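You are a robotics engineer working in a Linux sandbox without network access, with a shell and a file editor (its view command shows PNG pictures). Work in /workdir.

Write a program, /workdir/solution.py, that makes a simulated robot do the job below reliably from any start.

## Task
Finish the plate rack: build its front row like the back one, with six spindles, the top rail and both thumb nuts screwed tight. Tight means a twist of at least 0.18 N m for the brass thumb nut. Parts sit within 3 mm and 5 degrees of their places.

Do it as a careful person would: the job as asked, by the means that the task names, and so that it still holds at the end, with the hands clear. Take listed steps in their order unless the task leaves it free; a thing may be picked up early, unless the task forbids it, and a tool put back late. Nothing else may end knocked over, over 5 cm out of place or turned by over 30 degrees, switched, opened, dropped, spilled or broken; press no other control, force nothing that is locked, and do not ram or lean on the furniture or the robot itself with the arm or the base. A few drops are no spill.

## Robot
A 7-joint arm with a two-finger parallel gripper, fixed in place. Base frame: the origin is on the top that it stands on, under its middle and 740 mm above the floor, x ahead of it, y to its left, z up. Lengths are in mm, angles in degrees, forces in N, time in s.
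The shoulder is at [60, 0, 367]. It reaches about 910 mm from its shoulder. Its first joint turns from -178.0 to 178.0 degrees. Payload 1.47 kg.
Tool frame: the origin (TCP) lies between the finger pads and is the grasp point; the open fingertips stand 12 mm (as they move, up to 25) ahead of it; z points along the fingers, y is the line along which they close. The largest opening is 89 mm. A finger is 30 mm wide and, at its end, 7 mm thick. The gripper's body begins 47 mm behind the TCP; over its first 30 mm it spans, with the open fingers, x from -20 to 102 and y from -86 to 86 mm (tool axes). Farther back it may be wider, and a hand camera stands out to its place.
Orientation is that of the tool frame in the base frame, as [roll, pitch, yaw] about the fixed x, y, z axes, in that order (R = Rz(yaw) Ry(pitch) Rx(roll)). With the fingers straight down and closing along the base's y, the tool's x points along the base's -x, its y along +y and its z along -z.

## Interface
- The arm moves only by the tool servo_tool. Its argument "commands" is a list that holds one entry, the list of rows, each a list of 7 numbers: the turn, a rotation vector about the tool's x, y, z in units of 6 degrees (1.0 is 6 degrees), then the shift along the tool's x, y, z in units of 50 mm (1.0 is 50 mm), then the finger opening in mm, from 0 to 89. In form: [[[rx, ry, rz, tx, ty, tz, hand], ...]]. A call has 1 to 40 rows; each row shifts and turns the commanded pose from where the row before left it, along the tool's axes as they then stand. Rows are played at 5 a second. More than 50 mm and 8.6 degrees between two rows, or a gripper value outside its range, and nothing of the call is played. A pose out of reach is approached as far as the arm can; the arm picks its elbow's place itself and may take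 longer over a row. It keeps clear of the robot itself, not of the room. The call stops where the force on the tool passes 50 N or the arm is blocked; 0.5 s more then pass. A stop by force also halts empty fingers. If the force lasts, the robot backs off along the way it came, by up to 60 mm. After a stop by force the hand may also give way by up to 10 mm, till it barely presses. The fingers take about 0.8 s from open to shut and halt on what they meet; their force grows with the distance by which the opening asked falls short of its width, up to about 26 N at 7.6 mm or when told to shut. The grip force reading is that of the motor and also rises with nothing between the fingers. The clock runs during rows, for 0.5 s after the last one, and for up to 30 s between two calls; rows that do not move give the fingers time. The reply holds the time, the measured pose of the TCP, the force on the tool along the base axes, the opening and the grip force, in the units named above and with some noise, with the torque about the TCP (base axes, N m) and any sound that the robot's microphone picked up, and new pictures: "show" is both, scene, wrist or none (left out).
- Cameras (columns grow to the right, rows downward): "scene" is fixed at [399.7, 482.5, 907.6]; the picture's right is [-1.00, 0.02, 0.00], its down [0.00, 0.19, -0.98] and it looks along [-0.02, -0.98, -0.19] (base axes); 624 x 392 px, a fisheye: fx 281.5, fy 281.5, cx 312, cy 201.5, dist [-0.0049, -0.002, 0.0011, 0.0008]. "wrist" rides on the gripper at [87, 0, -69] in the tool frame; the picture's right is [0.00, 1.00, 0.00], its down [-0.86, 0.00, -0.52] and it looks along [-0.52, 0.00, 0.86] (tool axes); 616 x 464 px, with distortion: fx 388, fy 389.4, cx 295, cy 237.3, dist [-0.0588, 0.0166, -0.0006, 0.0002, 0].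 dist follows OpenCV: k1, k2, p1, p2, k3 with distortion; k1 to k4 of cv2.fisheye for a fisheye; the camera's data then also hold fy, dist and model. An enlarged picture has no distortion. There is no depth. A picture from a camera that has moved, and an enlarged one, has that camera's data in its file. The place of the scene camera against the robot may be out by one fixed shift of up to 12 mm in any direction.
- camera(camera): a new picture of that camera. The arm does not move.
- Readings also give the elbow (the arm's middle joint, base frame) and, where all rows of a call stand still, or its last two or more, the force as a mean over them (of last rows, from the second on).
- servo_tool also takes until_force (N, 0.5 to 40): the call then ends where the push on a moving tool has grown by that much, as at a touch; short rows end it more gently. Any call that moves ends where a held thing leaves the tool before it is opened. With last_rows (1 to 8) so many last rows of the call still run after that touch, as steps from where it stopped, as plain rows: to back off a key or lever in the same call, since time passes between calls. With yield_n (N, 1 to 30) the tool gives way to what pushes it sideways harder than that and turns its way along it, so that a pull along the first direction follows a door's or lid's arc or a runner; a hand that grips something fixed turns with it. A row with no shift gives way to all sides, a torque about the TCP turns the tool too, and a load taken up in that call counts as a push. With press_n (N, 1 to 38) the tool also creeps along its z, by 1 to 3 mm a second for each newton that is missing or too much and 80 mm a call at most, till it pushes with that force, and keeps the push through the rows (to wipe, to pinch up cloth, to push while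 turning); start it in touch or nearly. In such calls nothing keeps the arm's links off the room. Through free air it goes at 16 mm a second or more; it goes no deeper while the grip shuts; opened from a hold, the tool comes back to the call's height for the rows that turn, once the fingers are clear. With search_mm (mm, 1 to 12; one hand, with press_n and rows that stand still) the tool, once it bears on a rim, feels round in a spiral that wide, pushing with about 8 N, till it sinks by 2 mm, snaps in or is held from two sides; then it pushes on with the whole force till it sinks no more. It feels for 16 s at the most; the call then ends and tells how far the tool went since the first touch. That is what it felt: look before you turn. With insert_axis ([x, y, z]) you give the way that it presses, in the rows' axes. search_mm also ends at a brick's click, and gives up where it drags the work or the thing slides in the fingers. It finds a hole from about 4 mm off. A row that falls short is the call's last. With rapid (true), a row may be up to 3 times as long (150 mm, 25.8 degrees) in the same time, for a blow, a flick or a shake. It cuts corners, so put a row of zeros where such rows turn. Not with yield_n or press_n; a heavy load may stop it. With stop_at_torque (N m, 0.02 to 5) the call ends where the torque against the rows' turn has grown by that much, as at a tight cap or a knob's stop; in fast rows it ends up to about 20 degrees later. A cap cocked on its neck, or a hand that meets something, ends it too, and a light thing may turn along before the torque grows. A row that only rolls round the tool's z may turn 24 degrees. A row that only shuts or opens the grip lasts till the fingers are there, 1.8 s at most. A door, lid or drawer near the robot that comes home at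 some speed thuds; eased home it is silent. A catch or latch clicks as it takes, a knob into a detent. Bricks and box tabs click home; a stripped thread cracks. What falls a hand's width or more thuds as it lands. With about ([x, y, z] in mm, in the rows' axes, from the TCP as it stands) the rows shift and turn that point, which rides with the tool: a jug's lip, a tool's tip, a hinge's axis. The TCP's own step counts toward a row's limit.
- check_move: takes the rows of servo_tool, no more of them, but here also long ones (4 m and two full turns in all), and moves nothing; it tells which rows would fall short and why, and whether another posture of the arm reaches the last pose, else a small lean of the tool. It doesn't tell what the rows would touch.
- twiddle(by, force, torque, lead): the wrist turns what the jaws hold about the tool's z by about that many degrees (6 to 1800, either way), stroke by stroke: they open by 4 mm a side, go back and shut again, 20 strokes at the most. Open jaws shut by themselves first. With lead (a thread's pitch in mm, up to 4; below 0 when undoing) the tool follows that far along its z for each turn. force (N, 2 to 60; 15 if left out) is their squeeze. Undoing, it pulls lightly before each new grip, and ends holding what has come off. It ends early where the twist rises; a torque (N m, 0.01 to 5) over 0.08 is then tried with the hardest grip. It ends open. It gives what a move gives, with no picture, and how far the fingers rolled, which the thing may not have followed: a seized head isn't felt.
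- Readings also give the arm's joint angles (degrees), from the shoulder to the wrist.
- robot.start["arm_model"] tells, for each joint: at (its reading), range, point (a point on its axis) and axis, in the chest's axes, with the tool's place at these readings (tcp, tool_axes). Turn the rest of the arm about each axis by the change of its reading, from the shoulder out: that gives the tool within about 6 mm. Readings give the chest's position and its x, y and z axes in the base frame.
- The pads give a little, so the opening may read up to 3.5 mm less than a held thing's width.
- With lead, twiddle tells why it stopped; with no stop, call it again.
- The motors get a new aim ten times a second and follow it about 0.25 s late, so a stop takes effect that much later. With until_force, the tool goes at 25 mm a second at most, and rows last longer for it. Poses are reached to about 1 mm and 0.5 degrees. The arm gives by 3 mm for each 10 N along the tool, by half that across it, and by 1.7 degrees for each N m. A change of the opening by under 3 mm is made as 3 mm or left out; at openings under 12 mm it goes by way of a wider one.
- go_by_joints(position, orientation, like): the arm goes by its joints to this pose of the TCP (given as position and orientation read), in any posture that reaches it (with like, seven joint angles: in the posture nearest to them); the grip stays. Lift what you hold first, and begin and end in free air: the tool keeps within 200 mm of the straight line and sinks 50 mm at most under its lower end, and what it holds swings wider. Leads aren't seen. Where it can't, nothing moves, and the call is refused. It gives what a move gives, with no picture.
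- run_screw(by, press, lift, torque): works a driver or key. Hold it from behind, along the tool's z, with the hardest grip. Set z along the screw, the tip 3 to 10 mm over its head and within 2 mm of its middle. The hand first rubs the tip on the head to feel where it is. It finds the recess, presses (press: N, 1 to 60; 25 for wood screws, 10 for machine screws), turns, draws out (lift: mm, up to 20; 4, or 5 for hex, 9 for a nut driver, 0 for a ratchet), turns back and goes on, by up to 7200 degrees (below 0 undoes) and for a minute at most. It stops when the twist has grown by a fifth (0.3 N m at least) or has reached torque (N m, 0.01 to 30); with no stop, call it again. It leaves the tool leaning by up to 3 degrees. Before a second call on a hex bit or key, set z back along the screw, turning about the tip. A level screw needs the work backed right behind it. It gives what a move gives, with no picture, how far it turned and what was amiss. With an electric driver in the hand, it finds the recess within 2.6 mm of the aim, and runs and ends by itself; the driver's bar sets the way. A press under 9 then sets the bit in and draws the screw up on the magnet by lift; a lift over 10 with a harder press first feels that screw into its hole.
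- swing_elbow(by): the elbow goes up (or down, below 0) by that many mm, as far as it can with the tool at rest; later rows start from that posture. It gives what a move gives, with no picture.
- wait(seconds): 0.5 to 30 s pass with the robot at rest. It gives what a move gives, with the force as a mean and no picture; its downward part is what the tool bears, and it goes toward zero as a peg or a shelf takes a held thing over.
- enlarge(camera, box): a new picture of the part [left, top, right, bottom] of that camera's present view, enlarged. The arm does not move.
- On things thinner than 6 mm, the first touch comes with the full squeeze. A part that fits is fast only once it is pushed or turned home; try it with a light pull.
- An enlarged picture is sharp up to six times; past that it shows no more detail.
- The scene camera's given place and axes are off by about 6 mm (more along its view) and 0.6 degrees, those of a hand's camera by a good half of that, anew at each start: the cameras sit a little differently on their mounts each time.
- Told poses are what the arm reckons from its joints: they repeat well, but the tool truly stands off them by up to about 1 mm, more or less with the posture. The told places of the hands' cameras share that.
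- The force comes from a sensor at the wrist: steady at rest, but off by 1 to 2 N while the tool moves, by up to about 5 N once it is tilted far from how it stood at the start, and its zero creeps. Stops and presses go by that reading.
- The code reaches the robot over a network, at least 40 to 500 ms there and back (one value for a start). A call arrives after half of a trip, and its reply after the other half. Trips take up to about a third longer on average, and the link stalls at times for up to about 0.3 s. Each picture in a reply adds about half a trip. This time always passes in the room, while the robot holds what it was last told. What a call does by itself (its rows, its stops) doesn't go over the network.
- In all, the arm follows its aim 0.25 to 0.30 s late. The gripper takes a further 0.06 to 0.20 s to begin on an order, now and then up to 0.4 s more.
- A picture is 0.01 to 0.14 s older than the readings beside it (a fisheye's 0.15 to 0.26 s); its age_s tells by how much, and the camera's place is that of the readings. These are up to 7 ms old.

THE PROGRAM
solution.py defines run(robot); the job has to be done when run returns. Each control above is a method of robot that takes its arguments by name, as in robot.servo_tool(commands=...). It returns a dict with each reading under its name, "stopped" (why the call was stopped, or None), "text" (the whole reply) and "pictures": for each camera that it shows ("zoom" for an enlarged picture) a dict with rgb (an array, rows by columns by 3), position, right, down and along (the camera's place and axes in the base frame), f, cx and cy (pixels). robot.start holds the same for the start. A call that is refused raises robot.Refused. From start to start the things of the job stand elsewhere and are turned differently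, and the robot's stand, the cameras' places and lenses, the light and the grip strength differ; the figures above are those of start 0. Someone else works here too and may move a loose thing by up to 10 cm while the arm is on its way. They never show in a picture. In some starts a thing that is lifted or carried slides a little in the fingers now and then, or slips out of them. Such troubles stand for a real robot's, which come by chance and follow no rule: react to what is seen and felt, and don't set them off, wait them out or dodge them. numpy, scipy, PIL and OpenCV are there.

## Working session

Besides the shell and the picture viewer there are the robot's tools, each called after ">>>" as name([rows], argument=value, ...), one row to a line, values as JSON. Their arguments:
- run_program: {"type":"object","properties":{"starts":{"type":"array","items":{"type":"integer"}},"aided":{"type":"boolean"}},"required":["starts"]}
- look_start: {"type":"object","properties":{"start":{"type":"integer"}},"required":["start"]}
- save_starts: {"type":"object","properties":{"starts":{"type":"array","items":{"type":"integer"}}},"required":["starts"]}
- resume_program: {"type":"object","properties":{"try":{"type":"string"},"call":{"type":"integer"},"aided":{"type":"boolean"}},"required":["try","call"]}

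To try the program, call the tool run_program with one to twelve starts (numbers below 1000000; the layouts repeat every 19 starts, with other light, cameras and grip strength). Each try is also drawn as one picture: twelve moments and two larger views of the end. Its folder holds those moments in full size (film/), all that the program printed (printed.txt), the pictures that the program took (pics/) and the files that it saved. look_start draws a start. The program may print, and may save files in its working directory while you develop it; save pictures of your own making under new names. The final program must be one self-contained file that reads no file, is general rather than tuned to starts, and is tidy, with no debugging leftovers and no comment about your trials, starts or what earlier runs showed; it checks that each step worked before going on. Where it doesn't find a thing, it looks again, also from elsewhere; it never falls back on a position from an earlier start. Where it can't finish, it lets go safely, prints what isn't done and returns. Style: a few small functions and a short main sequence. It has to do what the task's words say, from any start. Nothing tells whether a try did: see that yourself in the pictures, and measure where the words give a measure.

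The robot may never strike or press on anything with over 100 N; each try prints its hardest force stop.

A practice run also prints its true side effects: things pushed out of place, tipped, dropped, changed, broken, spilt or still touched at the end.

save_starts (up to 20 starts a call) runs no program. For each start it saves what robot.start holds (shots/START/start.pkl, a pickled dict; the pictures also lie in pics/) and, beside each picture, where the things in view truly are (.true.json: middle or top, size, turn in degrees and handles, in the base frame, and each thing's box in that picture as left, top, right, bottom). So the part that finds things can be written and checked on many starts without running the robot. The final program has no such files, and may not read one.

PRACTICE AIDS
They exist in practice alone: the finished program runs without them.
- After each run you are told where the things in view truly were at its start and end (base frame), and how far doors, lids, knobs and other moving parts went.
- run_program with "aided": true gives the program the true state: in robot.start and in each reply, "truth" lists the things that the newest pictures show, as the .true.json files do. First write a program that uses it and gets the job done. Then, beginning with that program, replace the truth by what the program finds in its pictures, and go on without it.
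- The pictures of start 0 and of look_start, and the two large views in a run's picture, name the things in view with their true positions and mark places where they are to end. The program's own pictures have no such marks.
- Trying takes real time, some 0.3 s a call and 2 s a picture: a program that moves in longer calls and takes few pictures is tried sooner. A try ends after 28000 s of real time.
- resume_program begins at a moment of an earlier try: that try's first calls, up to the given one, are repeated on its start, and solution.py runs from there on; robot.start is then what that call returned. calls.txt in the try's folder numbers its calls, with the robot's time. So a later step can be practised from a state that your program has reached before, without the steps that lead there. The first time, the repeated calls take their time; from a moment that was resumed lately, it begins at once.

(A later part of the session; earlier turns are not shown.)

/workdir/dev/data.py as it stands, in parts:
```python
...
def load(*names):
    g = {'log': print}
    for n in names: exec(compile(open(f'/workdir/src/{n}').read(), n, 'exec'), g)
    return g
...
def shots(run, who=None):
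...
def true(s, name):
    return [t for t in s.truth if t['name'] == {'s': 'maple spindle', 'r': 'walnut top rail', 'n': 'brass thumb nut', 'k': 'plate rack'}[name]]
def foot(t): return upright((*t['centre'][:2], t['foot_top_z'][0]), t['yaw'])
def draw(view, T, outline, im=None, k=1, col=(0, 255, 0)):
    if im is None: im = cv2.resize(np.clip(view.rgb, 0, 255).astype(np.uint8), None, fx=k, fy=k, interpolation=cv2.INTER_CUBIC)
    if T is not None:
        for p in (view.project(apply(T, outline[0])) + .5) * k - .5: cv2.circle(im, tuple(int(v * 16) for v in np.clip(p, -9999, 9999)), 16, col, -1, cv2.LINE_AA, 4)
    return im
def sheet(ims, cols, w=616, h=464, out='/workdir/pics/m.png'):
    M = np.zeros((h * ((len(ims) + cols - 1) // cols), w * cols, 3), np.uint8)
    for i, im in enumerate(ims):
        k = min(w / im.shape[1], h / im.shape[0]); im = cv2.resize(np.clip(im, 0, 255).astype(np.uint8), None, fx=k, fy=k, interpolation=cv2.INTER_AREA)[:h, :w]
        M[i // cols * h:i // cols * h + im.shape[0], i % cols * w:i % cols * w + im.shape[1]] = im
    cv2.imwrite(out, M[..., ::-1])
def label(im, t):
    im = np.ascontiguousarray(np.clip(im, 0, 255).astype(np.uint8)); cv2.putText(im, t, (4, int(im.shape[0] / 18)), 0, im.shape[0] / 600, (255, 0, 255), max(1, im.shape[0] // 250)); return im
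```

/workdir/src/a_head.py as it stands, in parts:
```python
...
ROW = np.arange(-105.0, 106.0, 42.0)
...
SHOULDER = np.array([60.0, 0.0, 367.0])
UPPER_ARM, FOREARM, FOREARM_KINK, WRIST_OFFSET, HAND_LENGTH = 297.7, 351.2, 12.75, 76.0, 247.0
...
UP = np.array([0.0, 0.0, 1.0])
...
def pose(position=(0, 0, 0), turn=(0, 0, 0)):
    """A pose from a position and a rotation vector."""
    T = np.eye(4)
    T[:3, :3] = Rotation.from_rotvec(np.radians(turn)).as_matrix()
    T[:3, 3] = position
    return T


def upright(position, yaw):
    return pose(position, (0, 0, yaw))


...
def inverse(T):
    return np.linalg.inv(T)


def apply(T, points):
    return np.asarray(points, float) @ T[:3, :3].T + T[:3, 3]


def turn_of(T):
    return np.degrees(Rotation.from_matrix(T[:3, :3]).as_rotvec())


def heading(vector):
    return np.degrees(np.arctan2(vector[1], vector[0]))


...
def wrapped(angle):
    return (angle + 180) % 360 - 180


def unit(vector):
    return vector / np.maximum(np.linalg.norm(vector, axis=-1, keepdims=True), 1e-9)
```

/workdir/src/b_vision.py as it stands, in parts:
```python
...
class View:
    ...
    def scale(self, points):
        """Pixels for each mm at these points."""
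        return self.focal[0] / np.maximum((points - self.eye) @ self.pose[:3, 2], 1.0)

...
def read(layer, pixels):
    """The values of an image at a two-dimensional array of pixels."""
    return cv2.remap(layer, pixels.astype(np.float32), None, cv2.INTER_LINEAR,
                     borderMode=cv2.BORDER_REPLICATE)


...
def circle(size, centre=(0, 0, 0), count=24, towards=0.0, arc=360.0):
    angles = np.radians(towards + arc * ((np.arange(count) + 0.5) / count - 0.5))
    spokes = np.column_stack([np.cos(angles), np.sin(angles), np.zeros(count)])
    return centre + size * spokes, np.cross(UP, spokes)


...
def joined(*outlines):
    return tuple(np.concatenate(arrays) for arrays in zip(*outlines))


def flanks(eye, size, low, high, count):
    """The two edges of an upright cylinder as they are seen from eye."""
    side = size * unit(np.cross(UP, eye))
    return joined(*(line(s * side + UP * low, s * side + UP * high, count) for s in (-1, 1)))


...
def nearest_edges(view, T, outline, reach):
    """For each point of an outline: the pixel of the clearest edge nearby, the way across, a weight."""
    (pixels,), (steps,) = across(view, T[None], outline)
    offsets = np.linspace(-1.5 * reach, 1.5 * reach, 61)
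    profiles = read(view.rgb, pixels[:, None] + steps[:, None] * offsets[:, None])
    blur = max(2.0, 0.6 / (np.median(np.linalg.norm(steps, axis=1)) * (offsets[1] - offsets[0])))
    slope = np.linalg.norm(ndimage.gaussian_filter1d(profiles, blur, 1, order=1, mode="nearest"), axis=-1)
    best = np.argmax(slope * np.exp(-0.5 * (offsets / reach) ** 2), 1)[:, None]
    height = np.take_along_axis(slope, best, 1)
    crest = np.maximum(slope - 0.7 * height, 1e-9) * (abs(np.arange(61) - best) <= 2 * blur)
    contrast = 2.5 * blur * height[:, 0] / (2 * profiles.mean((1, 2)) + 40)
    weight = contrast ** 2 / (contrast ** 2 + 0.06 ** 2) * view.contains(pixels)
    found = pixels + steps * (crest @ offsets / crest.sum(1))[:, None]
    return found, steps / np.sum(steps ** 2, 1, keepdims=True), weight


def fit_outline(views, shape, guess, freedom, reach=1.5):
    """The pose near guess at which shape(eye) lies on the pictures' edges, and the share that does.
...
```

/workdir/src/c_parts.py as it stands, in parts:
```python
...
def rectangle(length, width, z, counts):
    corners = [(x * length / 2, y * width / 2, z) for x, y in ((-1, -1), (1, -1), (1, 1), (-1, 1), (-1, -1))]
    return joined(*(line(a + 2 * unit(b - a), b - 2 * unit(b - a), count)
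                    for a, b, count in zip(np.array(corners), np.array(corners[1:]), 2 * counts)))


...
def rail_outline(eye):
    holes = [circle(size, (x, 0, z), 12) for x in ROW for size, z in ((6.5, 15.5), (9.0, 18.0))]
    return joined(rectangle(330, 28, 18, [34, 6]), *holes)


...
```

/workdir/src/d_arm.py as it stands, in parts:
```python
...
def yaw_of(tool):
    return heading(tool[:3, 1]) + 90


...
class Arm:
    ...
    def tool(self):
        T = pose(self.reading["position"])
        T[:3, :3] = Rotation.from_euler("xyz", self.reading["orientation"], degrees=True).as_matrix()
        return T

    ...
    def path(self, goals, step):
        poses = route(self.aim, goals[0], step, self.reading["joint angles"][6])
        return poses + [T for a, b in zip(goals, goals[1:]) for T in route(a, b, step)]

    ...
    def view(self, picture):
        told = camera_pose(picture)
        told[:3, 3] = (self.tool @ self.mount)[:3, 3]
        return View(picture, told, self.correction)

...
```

View /workdir/pics/m.png

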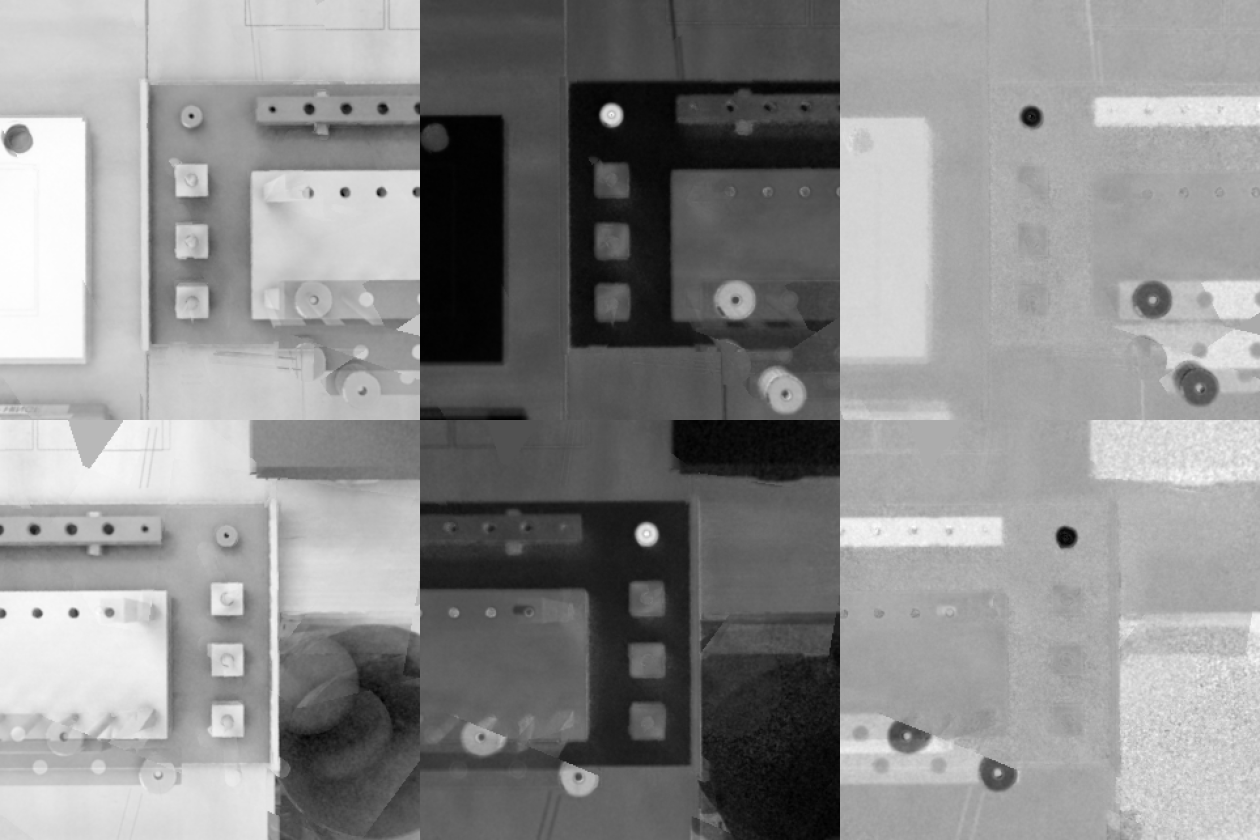

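```bash
cd /workdir; cat > dev/t12.py <<'E'
import sys; sys.path.insert(0,'dev')
from data import *
rng=np.random.default_rng(0); ims=[]
for key,who,shape,free in (('s','fit_spindle',spindle_outline,(2,2,.3,.3,.3,.01)),('r','fit_rail',rail_outline,(3,3,.5,.1,.1,1)),('n','fit_nut',nut_outline,(3,3,.5,.1,.1,.1))):
  E=[];Sp=[]
  for run in sorted(glob.glob('runs/01[567]*')):
    for s in shots(run,['take']):
        if who not in s.who: continue
        v=s.load(); t=min(true(s,key),key=lambda t:np.linalg.norm((t['centre']-s.tool[:3,3])[:2])); T=foot(t)
        if key!='r': T=upright(T[:3,3],yaw_of(s.tool))
        g=T@pose((*rng.normal(0,.8,2),0))
        F,sup=fit_outline([v],shape,g,free,2.5); d=inverse(T)@F
        top=apply(d,(0,0,150 if key=='s' else 0))
        E.append([*top[:2],d[2,3],*turn_of(d)]); Sp.append(sup)
        bad=[fit_outline([v],shape,T@pose((*o,0)),free,2.5)[1] for o in ((25,20),(-20,25),(0,-30),(35,0))]
        if sup<.5 or max(bad)>.4 or np.hypot(*top[:2])>2.2: print(key,run[-7:],s.n,round(sup,2),np.round(E[-1],1),np.round(bad,2))
        if key=='s' and (sup<.45 or np.hypot(*top[:2])>2.2) and len(ims)<6: ims.append(draw(v,F,shape(apply(inverse(F),v.eye)),k=2)[300:,300:900])
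  print(key,len(E),'mean',np.mean(E,0),'sd',np.std(E,0),'support',np.percentile(Sp,[0,10,50,100]))
sheet(ims,3,w=480,h=500)
E
python dev/t12.py
```

```text
s _start5 98 0.26 [ 0.5 -0.1 -0.  -0.2  0.  -0. ] [0.3  0.28 0.23 0.23]
s 83 mean [-0.38  0.15  0.05 -0.01  0.31 -0.  ] sd [0.58 0.66 0.05 0.08 0.45 0.  ] support [0.26 0.61 0.68 0.87]
r start17 149 0.73 [ 1.3 -0.7 -0.5  0.   0.1 -0.3] [0.29 0.27 0.25 0.41]
r 4 mean [ 0.59 -0.37 -0.15 -0.    0.02  0.04] sd [0.45 0.28 0.28 0.   0.02 0.21] support [0.72 0.72 0.74 0.82]
n 6 mean [-0.63  0.59  0.01  0.    0.01 -0.  ] sd [0.58 0.54 0.08 0.   0.   0.  ] support [0.8  0.8  0.84 0.88]
```

View /workdir/pics/m.png

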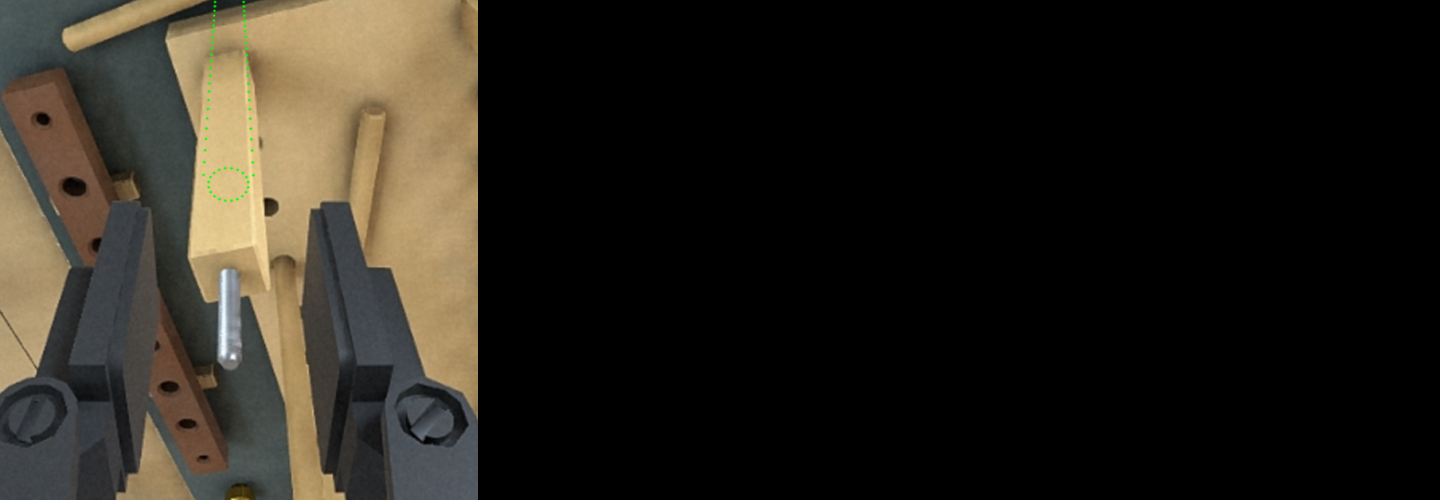

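```bash
cd /workdir; cat > dev/t13.py <<'E'
import sys; sys.path.insert(0,'dev')
from data import *
rng=np.random.default_rng(0); ims=[]
for key,who,shape,free in (('s','fit_spindle',spindle_outline,(3,1,3,.4,1.5,.01)),('r','fit_rail',rail_outline,(3,.5,2,.3,2,.3)),('n','fit_nut',nut_outline,(3,.5,2,.3,2,.1))):
  E=[];Sp=[];Rep=[]
  for run in sorted(glob.glob('runs/01[567]*')):
    if key=='s' and '015' in run: continue
    A=shots(run,[who])
    for i,s in enumerate(A):
        if s.cam!='wrist' or i+1>=len(A) or A[i+1].cam!='zoom': continue
        V=[a.load() for a in A[i+1:i+3] if a.cam=='zoom']
        if key!='s': V=[s.load()]+V
        t=min(true(s,key),key=lambda t:np.linalg.norm((t['centre']-s.tool[:3,3])[:2])); T=foot(t)
        T=upright(T[:3,3],yaw_of(s.tool))
        Fs=[fit_outline(V,shape,T@pose(rng.normal(0,.7,3)*(1,.3,1)),free,2) for _ in range(4)]
        F,sup=Fs[0]; d=inverse(T)@F
        E.append([*d[:3,3],*turn_of(d)]); Sp.append(sup); rep=np.ptp([f[0][:3,3] for f in Fs],axis=0); Rep.append(rep)
        bad=sup<.55 or np.hypot(*d[:2,3])>1.8 or rep.max()>1
        if bad or key!='s': print(key,run[-7:],s.n,round(sup,2),np.round(E[-1],1),rep)
        if key=='s' and (bad or not ims) and len(ims)<8 or key!='s' and len(E)==1: ims+=[draw(v,F,shape(apply(inverse(F),v.eye))) for v in V]
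  print(key,len(E),'mean',np.mean(E,0),'sd',np.std(E,0),'support',np.percentile(Sp,[0,10,50,100]),'repeat',np.median(Rep,0))
sheet(ims,4,w=460,h=345)
E
python dev/t13.py
```

```text
s _start0 46 0.83 [-2.  -0.7 -2.3 -0.6 -0.3 -0. ] [0.03 0.02 0.1 ]
s _start1 54 0.73 [-1.4  1.2 -1.8  0.1 -0.9 -0. ] [0.03 0.03 0.1 ]
s _start1 72 0.74 [-1.7  0.8 -1.5  0.1 -0.8  0. ] [0.05 0.03 0.17]
s start18 64 0.84 [-1.8 -1.3 -1.7 -0.2 -0.2  0. ] [0.05 0.05 0.23]
s start18 101 0.94 [-0.  -2.  -0.4 -0.4 -0.9  0. ] [0.06 0.03 0.17]
s _start2 59 0.84 [-2.  -0.3 -2.2 -0.2 -0.5 -0. ] [1.45 1.47 2.88]
s start16 105 0.92 [-2.   0.1 -1.3  0.3 -0.5  0. ] [0.03 0.01 0.06]
s _start7 95 0.73 [-0.8 -0.4 -0.3 -0.  -1.8 -0. ] [0.62 0.76 2.14]
s 42 mean [-0.99 -0.28 -1.65 -0.08 -0.68 -0.  ] sd [0.55 0.78 0.65 0.18 0.36 0.  ] support [0.63 0.75 0.85 0.94] repeat [0.05 0.04 0.19]b_vision.py:228: RuntimeWarning: invalid value encountered in divide
numpy/linalg/_linalg.py:2431: RuntimeWarning: invalid value encountered in det
  r = _umath_linalg.det(a, signature=signature)
Traceback (most recent call last):
  File "/workdir/dev/t13.py", line 17, in <module>
    E.append([*d[:3,3],*turn_of(d)]); Sp.append(sup); rep=np.ptp([f[0][:3,3] for f in Fs],axis=0); Rep.append(rep)
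                        ~~~~~~~^^^
  File "a_head.py", line 74, in turn_of
  File "scipy/spatial/transform/_rotation.pyx", line 1159, in scipy.spatial.transform._rotation.Rotation.from_matrix
numpy.linalg.LinAlgError: SVD did not converge
```

View /workdir/pics/m.png

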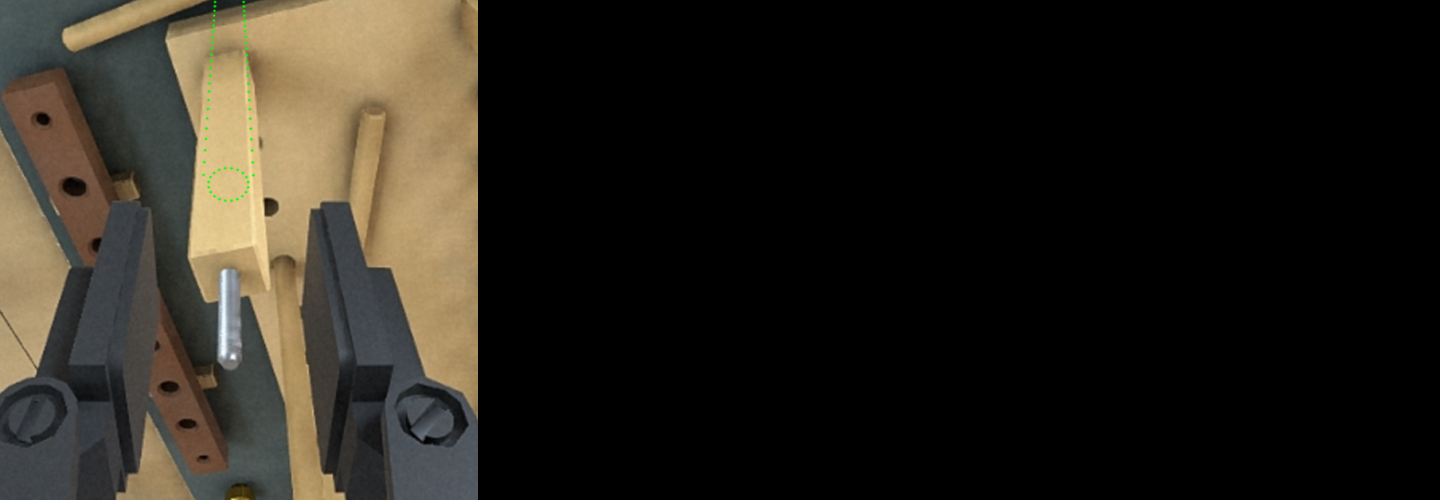

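```bash
cd /workdir; python - <<'E'
p='src/b_vision.py'; s=open(p).read()
s=s.replace("return found, steps / np.sum(steps ** 2, 1, keepdims=True), weight","return found, steps / (np.sum(steps ** 2, 1, keepdims=True) + 1e-9), weight")
s=s.replace("blur = max(2.0, 0.6 / (np.median(np.linalg.norm(steps, axis=1)) * (offsets[1] - offsets[0])))","blur = max(2.0, 0.6 / (view.scale(apply(T, outline[0].mean(0))) * (offsets[1] - offsets[0])))")
open(p,'w').write(s)
E
python dev/t13.py | grep -v '^s .*start'
```

```text
s 42 mean [-0.99 -0.28 -1.65 -0.08 -0.68 -0.  ] sd [0.55 0.78 0.65 0.18 0.36 0.  ] support [0.63 0.75 0.85 0.94] repeat [0.05 0.04 0.19]
r start11 170 0.63 [-1.3 -0.2 -0.8  0.1  0.2  0. ] [0.05 0.01 0.03]
r start13 159 0.29 [ 4.9  1.2  1.  -0.1  0.1  0.3] [4.26 4.36 0.65]
r _start4 157 0.6 [ 0.5  0.  -0.4  0.   0.1  0. ] [0.04 0.08 0.37]
r 3 mean [ 1.36  0.32 -0.08 -0.    0.13  0.12] sd [2.6  0.61 0.79 0.06 0.04 0.14] support [0.29 0.35 0.6  0.63] repeat [0.05 0.08 0.37]
n start11 193 0.75 [-2.2  0.3 -0.7 -0.   3.9  0. ] [0.57 0.59 0.68]
n start11 222 0.78 [-6.5  0.1 -2.7 -0.   3.4  0. ] [0.98 4.92 2.39]
n start13 177 0.74 [-2.3  0.5  0.5  0.   3.7 -0. ] [2.29 0.1  1.8 ]
n start13 202 0.74 [-4.5  0.4 -0.2 -0.1  3.   0. ] [0.7  0.49 0.33]
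n _start4 180 0.68 [-1.4  0.2 -0.1 -0.   2.8  0. ] [0.46 0.26 0.39]
n _start4 211 0.85 [-1.6  0.5 -1.7 -0.1  5.2  0. ] [0.89 0.19 1.39]
n 6 mean [-3.1   0.31 -0.82 -0.04  3.67  0.  ] sd [1.82 0.15 1.06 0.04 0.8  0.  ] support [0.68 0.71 0.75 0.85] repeat [0.8  0.38 1.04]
```

View /workdir/pics/m.png

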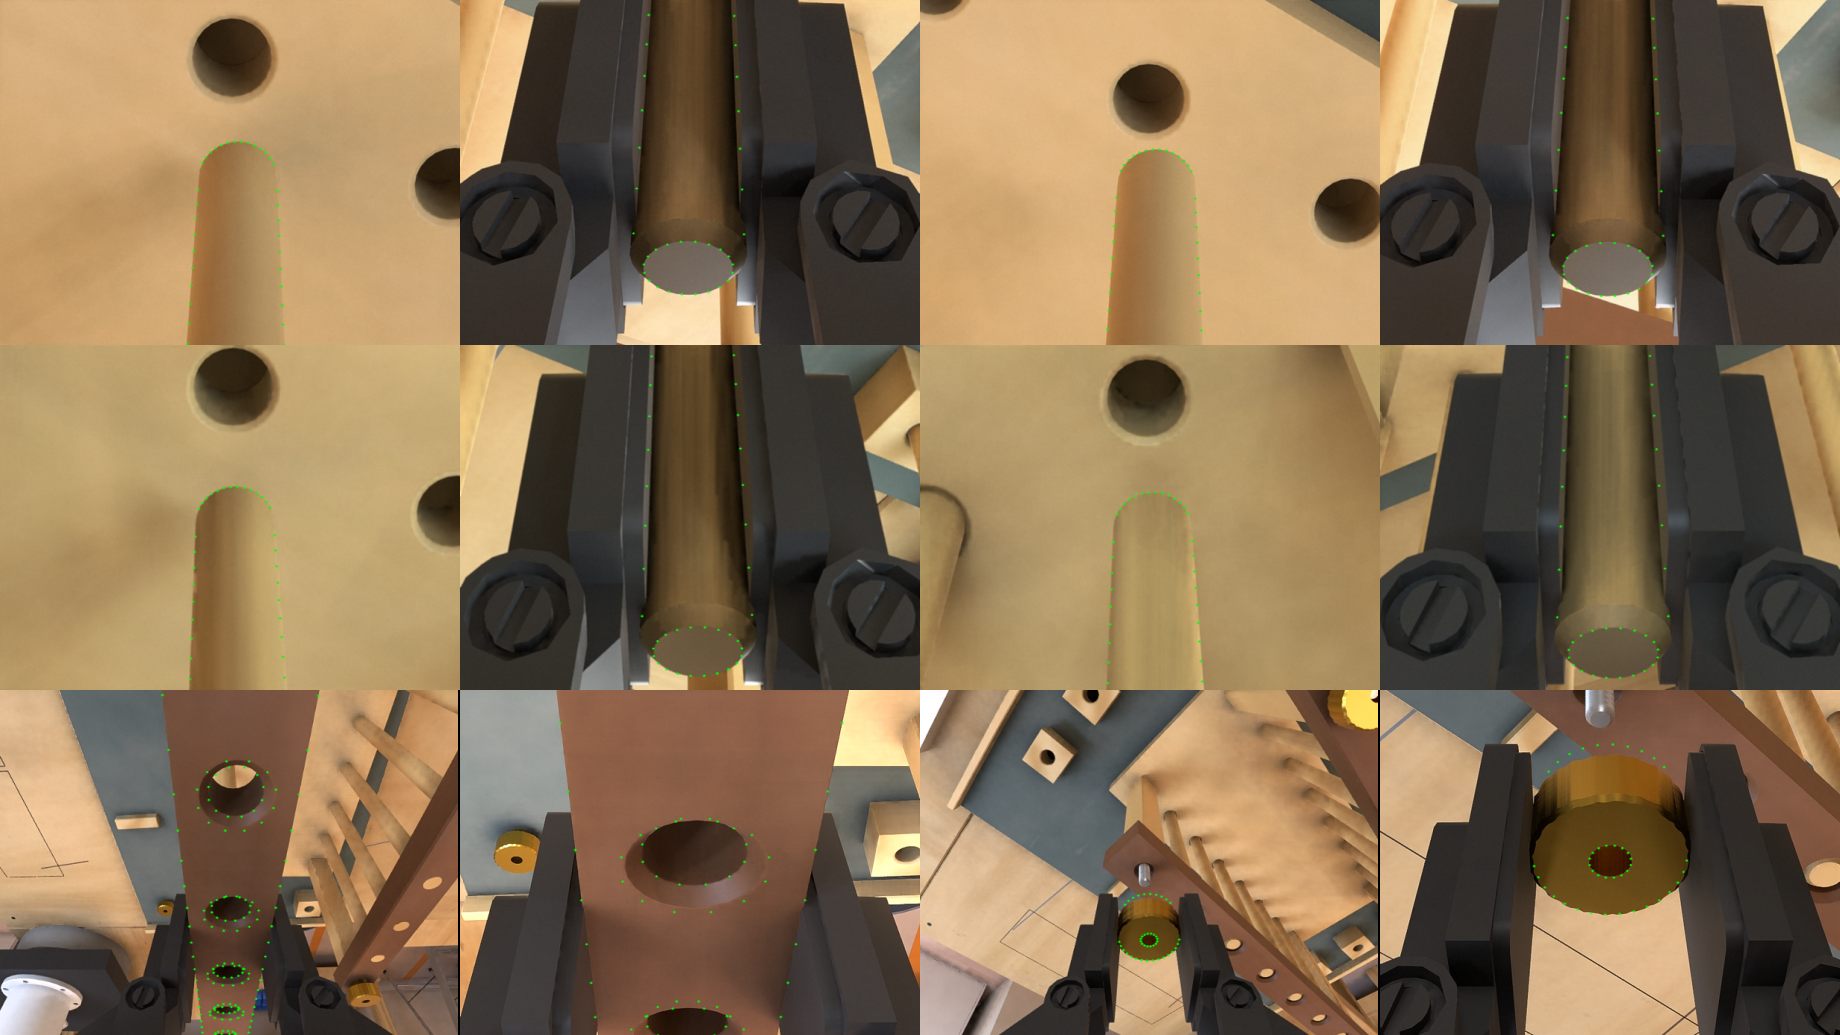

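```bash
cd /workdir; cat > dev/t14.py <<'E'
import sys; sys.path.insert(0,'dev')
from data import *
def cases(key,who):
  out=[]
  for run in sorted(glob.glob('runs/01[4567]*')):
    if key=='s' and '015' in run or key=='s' and '014' in run: continue
    A=shots(run,[who])
    for i,s in enumerate(A):
        if s.cam!='wrist' or i+1>=len(A) or A[i+1].cam!='zoom': continue
        V=[a.load() for a in A[i+1:i+3] if a.cam=='zoom']
        if key!='s': V=[s.load()]+V
        t=min(true(s,key),key=lambda t:np.linalg.norm((t['centre']-s.tool[:3,3])[:2])); T=foot(t)
        out.append((V,upright(T[:3,3],yaw_of(s.tool))))
  return out
def trial(C,shape,free,name):
    R=[fit_outline(V,shape,T,free,2) for V,T in C]
    E=[[*d[:3,3],*turn_of(d)] for (F,_),(V,T) in zip(R,C) for d in [inverse(T)@F]]
    print(name,'median',np.median(E,0),'sd',np.std(E,0),'sup',np.round(np.percentile([r[1] for r in R],[0,50]),2))
C=cases('s','fit_spindle')[::2]
for top in (4.7,4.5,4.35):
  for inset in (1.3,2.5):
    trial(C,lambda eye: joined(flanks(eye,6,6,168,30),circle(6,(0,0,inset),14,heading(eye),140),circle(top,(0,0,172),20)),(3,1,3,.4,1.5,.01),f's {top} {inset}')
C=cases('n','fit_nut')
for low in (3,5,6,7):
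  for r in (12.2,12.5):
    trial(C,lambda eye: joined(circle(3.3,(0,0,16),16),circle(r,(0,0,low),10,heading(eye),120),circle(r,(0,0,15),16,heading(-eye),180)),(3,.5,2,.3,2,.1),f'n {low} {r}')
C=cases('r','fit_rail')
for r1,z1,r2 in ((6.5,15.5,9),(6.5,16,8.5),(6.5,15,8.5),(6.3,15.5,8.7),(6.5,14.5,9)):
    trial(C,lambda eye: joined(rectangle(330,28,18,[34,6]),*[circle(size,(x,0,z),12) for x in ROW for size,z in ((r1,z1),(r2,18.))]),(3,.5,2,.3,2,.3),f'r {r1} {z1} {r2}')
ims=[]
for V,T in C:
    F,sup=fit_outline(V,rail_outline,T,(3,.5,2,.3,2,.3),2); print(sup); ims+=[draw(v,T,rail_outline(0)) for v in V]
sheet(ims,4,w=460,h=345)
E
python dev/t14.py
```

```text
s 4.7 1.3 median [-1.04 -0.34 -1.88 -0.13 -0.64 -0.  ] sd [0.46 0.76 0.56 0.18 0.29 0.  ] sup [0.73 0.86]
s 4.7 2.5 median [-0.64 -0.36 -1.83 -0.13 -0.81 -0.  ] sd [0.46 0.76 0.58 0.18 0.3  0.  ] sup [0.73 0.87]
s 4.5 1.3 median [-0.74 -0.38 -0.91 -0.14 -0.19 -0.  ] sd [0.48 0.75 0.52 0.17 0.3  0.  ] sup [0.73 0.85]
s 4.5 2.5 median [-0.34 -0.39 -0.92 -0.13 -0.35 -0.  ] sd [0.48 0.75 0.55 0.17 0.3  0.  ] sup [0.73 0.85]
s 4.35 1.3 median [-0.53 -0.4  -0.46 -0.14  0.05  0.  ] sd [0.51 0.75 0.65 0.17 0.33 0.  ] sup [0.68 0.86]
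s 4.35 2.5 median [-0.14 -0.42 -0.51 -0.13 -0.09 -0.  ] sd [0.51 0.74 0.67 0.17 0.34 0.  ] sup [0.68 0.85]
n 3 12.2 median [-1.5   0.24 -0.51 -0.03  3.55  0.  ] sd [1.56 0.29 1.02 0.04 0.65 0.  ] sup [0.78 0.89]
n 3 12.5 median [-2.42  0.21 -1.66 -0.04  3.24  0.  ] sd [1.65 0.31 1.41 0.05 0.81 0.  ] sup [0.78 0.89]
n 5 12.2 median [-0.34  0.27  0.69 -0.03  2.47  0.  ] sd [0.99 0.29 1.01 0.04 0.64 0.  ] sup [0.86 0.94]
n 5 12.5 median [-1.34  0.25 -0.5  -0.03  2.24  0.  ] sd [0.95 0.31 1.01 0.05 0.75 0.  ] sup [0.86 0.94]
n 6 12.2 median [ 2.14  0.33  2.17 -0.03  1.93  0.  ] sd [1.05 0.27 1.36 0.05 0.73 0.  ] sup [0.86 0.95]
n 6 12.5 median [ 0.95  0.3   1.15 -0.03  1.62  0.  ] sd [0.87 0.29 1.45 0.05 0.86 0.  ] sup [0.85 0.94]
n 7 12.2 median [ 4.29  0.36  3.19 -0.03  2.39  0.  ] sd [1.65 0.27 1.73 0.03 0.95 0.  ] sup [0.82 0.94]
n 7 12.5 median [ 3.3   0.31  2.46 -0.03  2.06  0.  ] sd [1.56 0.27 1.84 0.05 1.1  0.  ] sup [0.83 0.92]
r 6.5 15.5 9 median [-1.24 -0.07 -0.59  0.01  0.19  0.02] sd [0.93 0.57 1.   0.05 0.23 0.18] sup [0.6  0.63]
r 6.5 16 8.5 median [-0.67 -0.08 -0.73  0.01  0.09  0.03] sd [0.72 0.58 1.06 0.04 0.28 0.18] sup [0.69 0.73]
r 6.5 15 8.5 median [-1.31 -0.08 -0.29  0.01  0.38  0.04] sd [0.9  0.58 0.93 0.05 0.22 0.18] sup [0.63 0.67]
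r 6.3 15.5 8.7 median [-0.94 -0.04 -0.46  0.01  0.22 -0.  ] sd [0.81 0.56 1.04 0.05 0.2  0.19] sup [0.67 0.71]
r 6.5 14.5 9 median [-1.73 -0.07 -0.2   0.02  0.56  0.07] sd [0.98 0.58 0.87 0.06 0.28 0.18] sup [0.52 0.58]
0.6545943743330552
0.6245019727683153
0.6274508400125592
0.6020770081464465
```

View /workdir/pics/m.png

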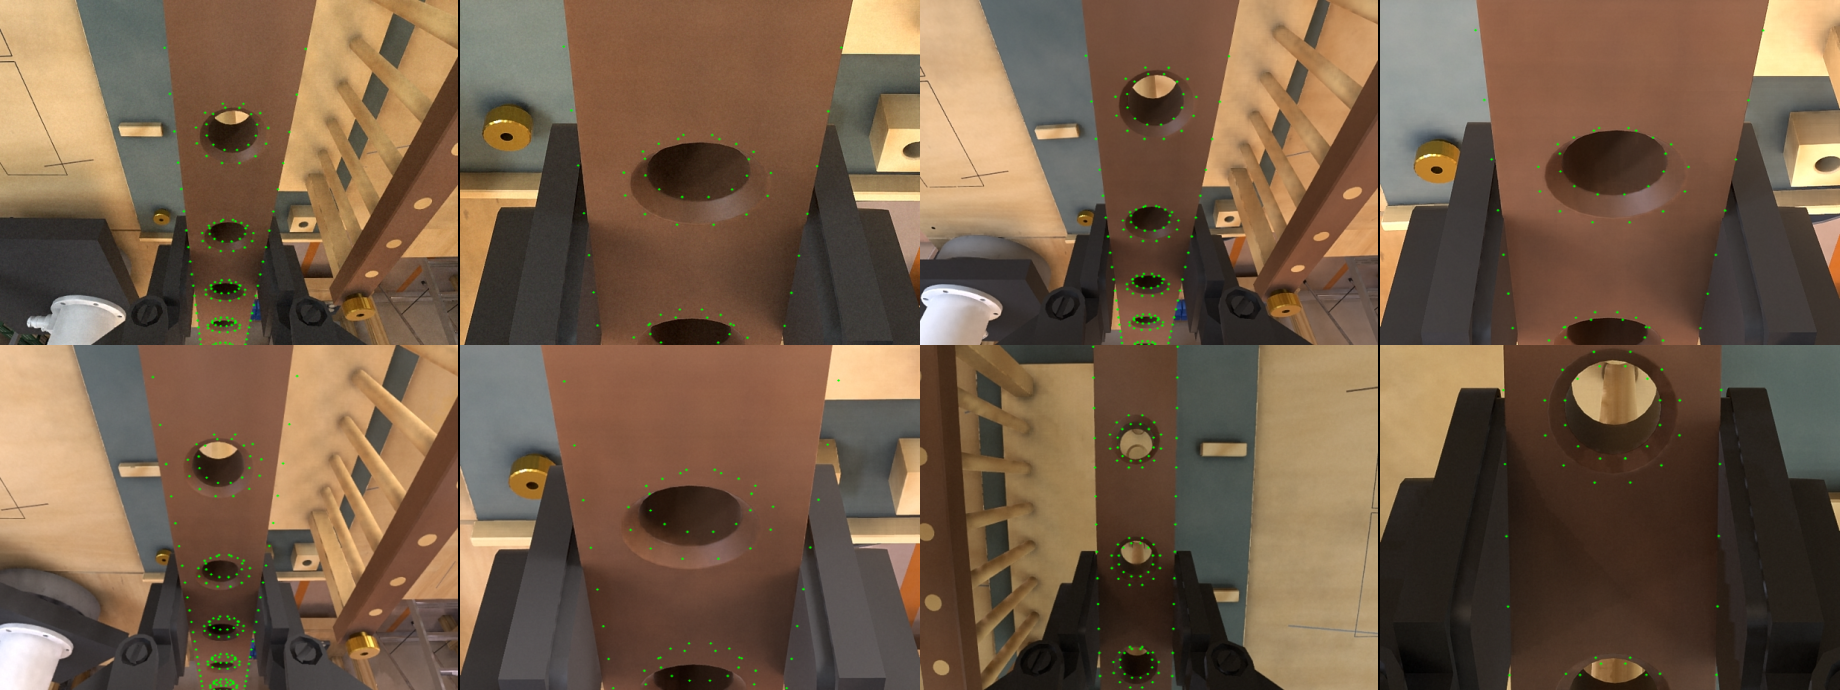

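```bash
cd /workdir; grep -h AFTER runs/017*/log.txt | cut -c1-250; python - <<'E'
import sys; sys.path.insert(0,'dev')
from data import *
ims=[]
for run in sorted(glob.glob('runs/017*')):
    S=shots(run,['drop_survey'])
    ims+=[label(s.load().rgb,f'{run[-7:]} {s.n}') for s in S[::3]]
sheet(ims,4,w=460,h=345)
E
```

```text
[69 123s] AFTER [([-19.0, -22.0, 28.0], 79, 90)]
[88 155s] AFTER [([-19.0, -22.0, 28.0], 79, 90), ([-201.0, -79.0, 6.0], -3, 90)]
[129 227s] AFTER [([-19.0, -22.0, 28.0], 79, 90), ([-201.0, -79.0, 6.0], -3, 90), ([136.0, 15.0, 28.0], -102, 90)]
[147 258s] AFTER [([-19.0, -22.0, 28.0], 79, 90), ([-201.0, -79.0, 6.0], -3, 90), ([136.0, 15.0, 28.0], -102, 90), ([76.0, -29.0, 28.0], -101, 90)]
[71 123s] AFTER [([-74.0, -26.0, 28.0], 79, 90)]
[91 154s] AFTER [([-75.0, -37.0, 28.0], 259, 90), ([-119.0, 9.0, 28.0], 265, 90)]
[135 229s] AFTER [([-75.0, -37.0, 28.0], 259, 90), ([-119.0, 9.0, 28.0], 265, 90), ([213.0, -47.0, 6.0], -1, 90)]
[152 257s] AFTER [([-75.0, -37.0, 28.0], 259, 90), ([-119.0, 9.0, 28.0], 265, 90), ([36.0, 14.0, 28.0], 82, 90), ([213.0, -47.0, 6.0], -1, 90)]
[74 125s] AFTER [([-29.0, -19.0, 28.0], -285, 90)]
[94 155s] AFTER [([-29.0, -19.0, 28.0], -285, 90), ([-185.0, -51.0, 6.0], -353, 90)]
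[103 170s] AFTER [([430.0, -312.0, 42.0], -105.0, 90), ([587.0, -281.0, 20.0], -173.0, 90)]
[66 136s] AFTER [([-44.0, -24.0, 30.0], 253, 90)]
[83 168s] AFTER [([-117.0, 40.0, 30.0], 84, 90), ([-38.0, -1.0, 30.0], 73, 90)]
[122 250s] AFTER [([-117.0, 40.0, 30.0], 85, 90), ([-44.0, -29.0, 30.0], 76, 90), ([-8.0, 26.0, 30.0], -78, 90)]
[142 286s] AFTER [([-117.0, 40.0, 30.0], 85, 90), ([-44.0, -29.0, 30.0], 76, 90), ([135.0, -6.0, 30.0], 90, 90), ([-8.0, 26.0, 30.0], -78, 90)]
```

View /workdir/pics/m.png

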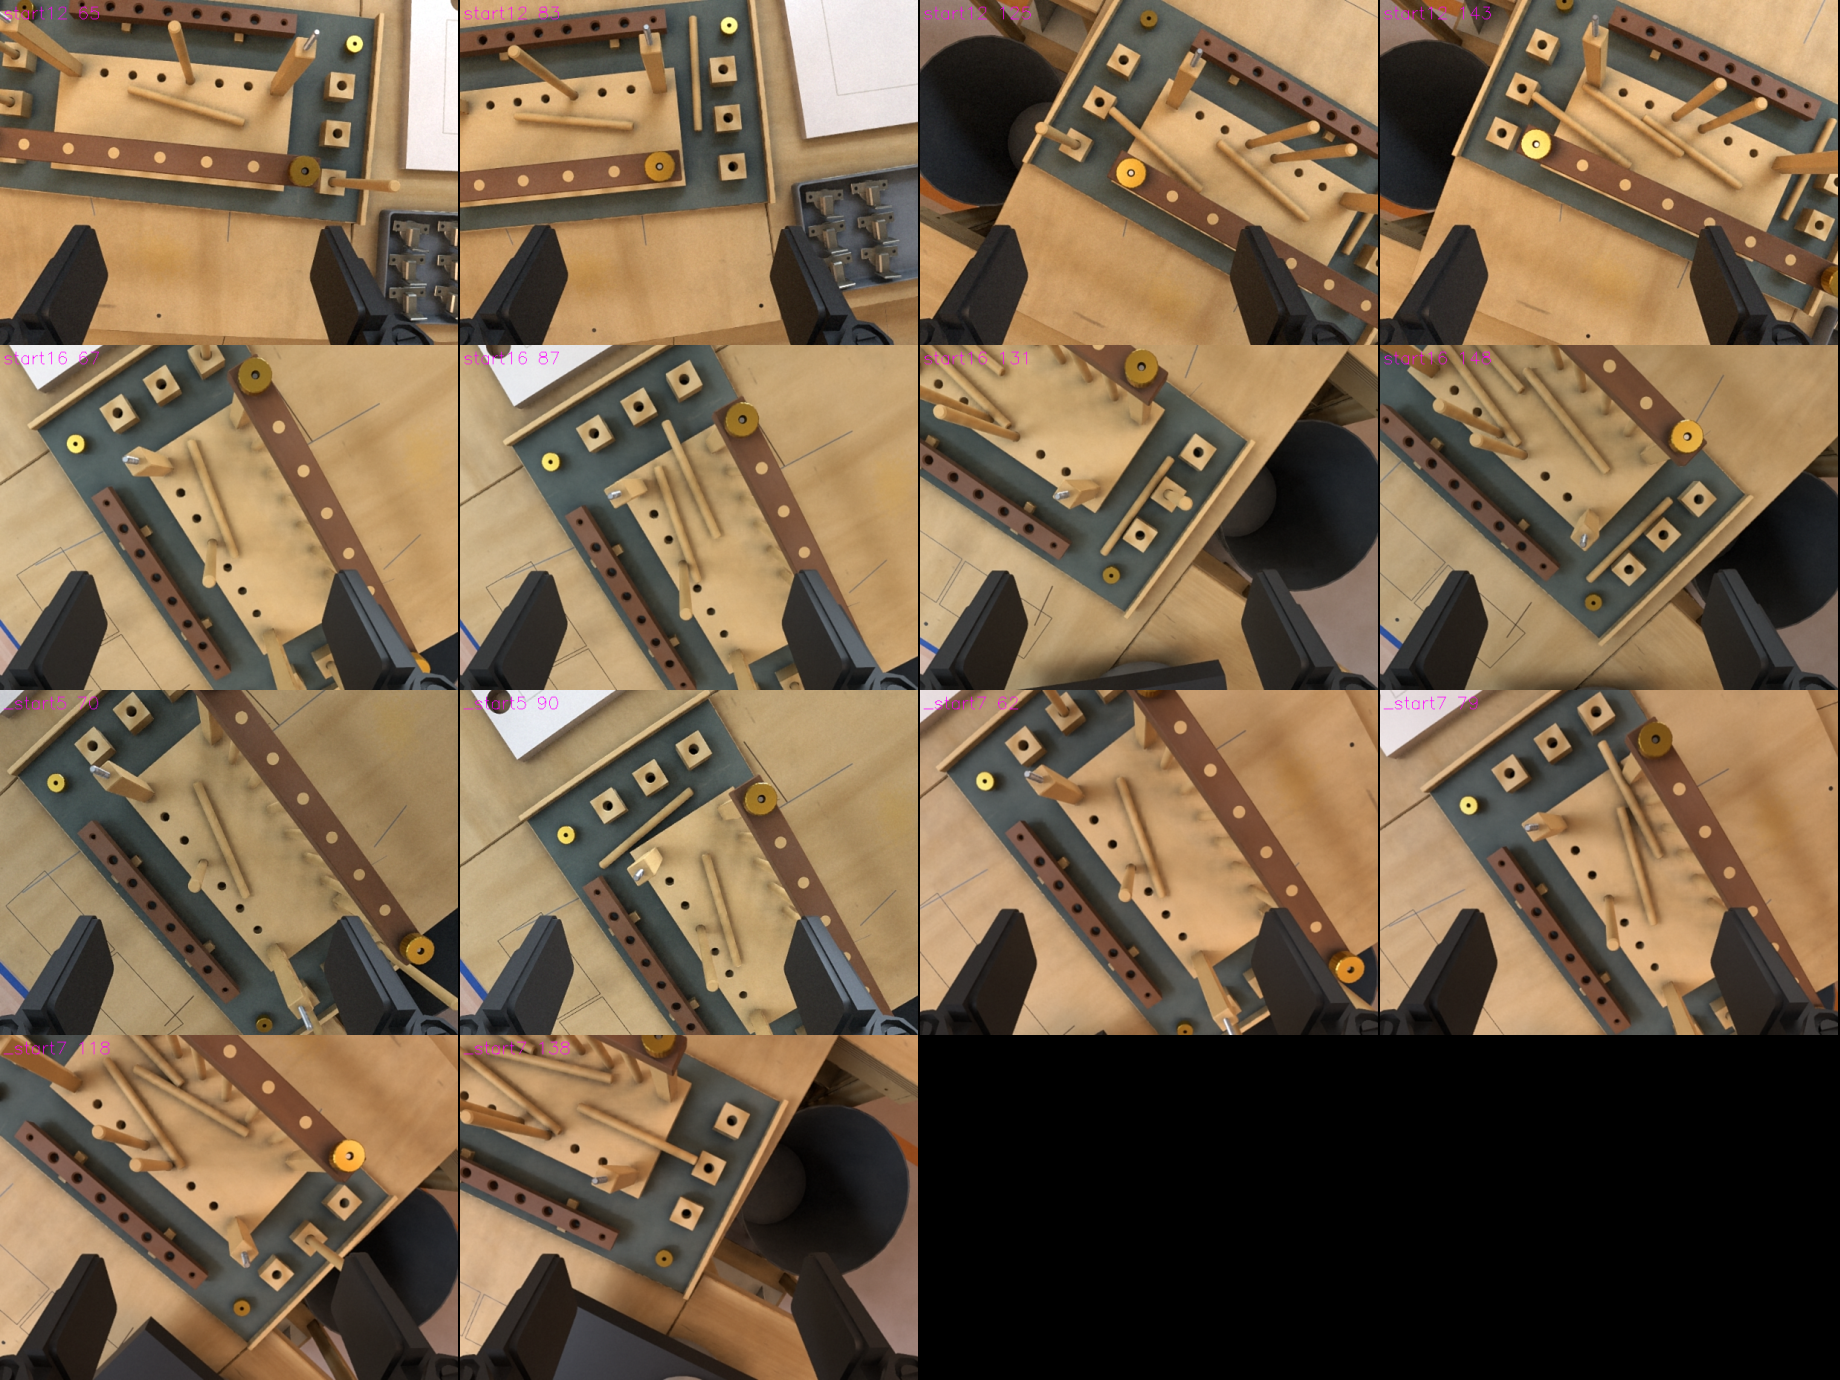

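```bash
cd /workdir; cat > dev/t15.py <<'E'
import sys; sys.path.insert(0,'dev')
from data import *
st=pickle.load(open('shots/0/start.pkl','rb')); M=st['arm_model']
print({k:v for k,v in M.items() if k!='joints'} if isinstance(M,dict) else type(M))
for j in (M['joints'] if isinstance(M,dict) and 'joints' in M else M): print(j)
def dot(a,b): return np.sum(a*b,-1,keepdims=True)
def about(axis,a,b): return np.degrees(np.arctan2(dot(np.cross(a,b),axis),dot(a,b)))[...,0]
def posture2(tools):
    fingers=tools[...,:3,2]; hub=tools[...,:3,3]-HAND_LENGTH*fingers
    forearm=unit((tools[...,:3,3]-SHOULDER)*(1,1,0))
    for _ in range(4):
        wrist=hub-WRIST_OFFSET*unit(forearm-fingers*dot(forearm,fingers))
        reach=wrist-SHOULDER; out=unit(reach*(1,1,0)); span=np.sqrt(dot(reach,reach))
        slope=np.arctan2(reach[...,2:],dot(reach,out))-np.arccos(np.clip((FOREARM**2+span**2-UPPER_ARM**2)/(2*FOREARM*span),-1,1))
        elbow=wrist-FOREARM*(out*np.cos(slope)+UP*np.sin(slope))
        slope=slope-np.radians(FOREARM_KINK); forearm=out*np.cos(slope)+UP*np.sin(slope)
    hinge=unit(np.cross(forearm,fingers))
    return wrist,elbow,np.stack([about(forearm,np.cross(UP,out),hinge),about(hinge,forearm,fingers),about(fingers,hinge,-tools[...,:3,1])],-1)
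T=[];J=[];El=[]
for run in glob.glob('runs/01[567]*'):
    for c in pickle.load(open(run+'/calls.pkl','rb'))['calls']:
        r=c['r']
        if 'joint angles' in r and 'position' in r:
            t=pose(r['position']); t[:3,:3]=Rotation.from_euler('xyz',r['orientation'],degrees=True).as_matrix(); T.append(t);J.append(r['joint angles']);El.append(r['elbow'])
T,J,El=map(np.array,(T,J,El)); w,e,a=posture2(T); k=abs(J[:,2])<4
print(k.sum(),len(k)); d=wrapped(a-J[:,4:]); print(np.percentile(d[k],[1,50,99],axis=0)); print(np.percentile(d,[1,50,99],axis=0)); print(np.percentile((e-El)[k],[1,50,99],axis=0))
E
python dev/t15.py
```

```text
{'at': [48.83, 4.01, 5.82, 91.17, -0.42, 84.86, -125.32], 'range': [[-175.0, 175.0], [-116.0, 118.0], [-175.0, 175.0], [-3.0, 181.0], [-175.0, 175.0], [-95.0, 178.0], [-175.0, 175.0]], 'point': [[60.0, 0.0, 0.0], [60.0, 0.0, 0.0], [73.5, 15.4, 292.3], [103.8, 58.2, 288.7], [305.5, 341.8, 335.0], [305.5, 341.8, 335.0], [349.5, 403.8, 238.0]], 'axis': [[0.0, 0.0, 1.0], [-0.7528, 0.6583, 0.0], [0.0461, 0.0527, 0.9975], [-0.8155, 0.5787, 0.0071], [0.5759, 0.8126, -0.09], [-0.8159, 0.5782, -0.0002], [0.0, -0.0005, -1.0]], 'slides': [False, False, False, False, False, False, False], 'tcp': [349.5, 403.7, 88.2], 'tool_axes': [[-1.0, 0.0, 0.0], [0.0, 1.0, -0.0005], [0.0, -0.0005, -1.0]]}
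at
range
point
axis
slides
tcp
tool_axes
317 1950
[[-2.74 -0.59 -1.94]
 [ 0.07  0.01 -0.04]
 [ 2.96  0.14  1.63]]
[[-22.02  -7.17 -22.84]
 [  0.4   -0.11  -0.3 ]
 [ 33.48   5.44  16.37]]
[[-3.79 -7.99 -0.51]
 [ 0.01  0.05  0.16]
 [ 2.91  7.48  0.89]]
```

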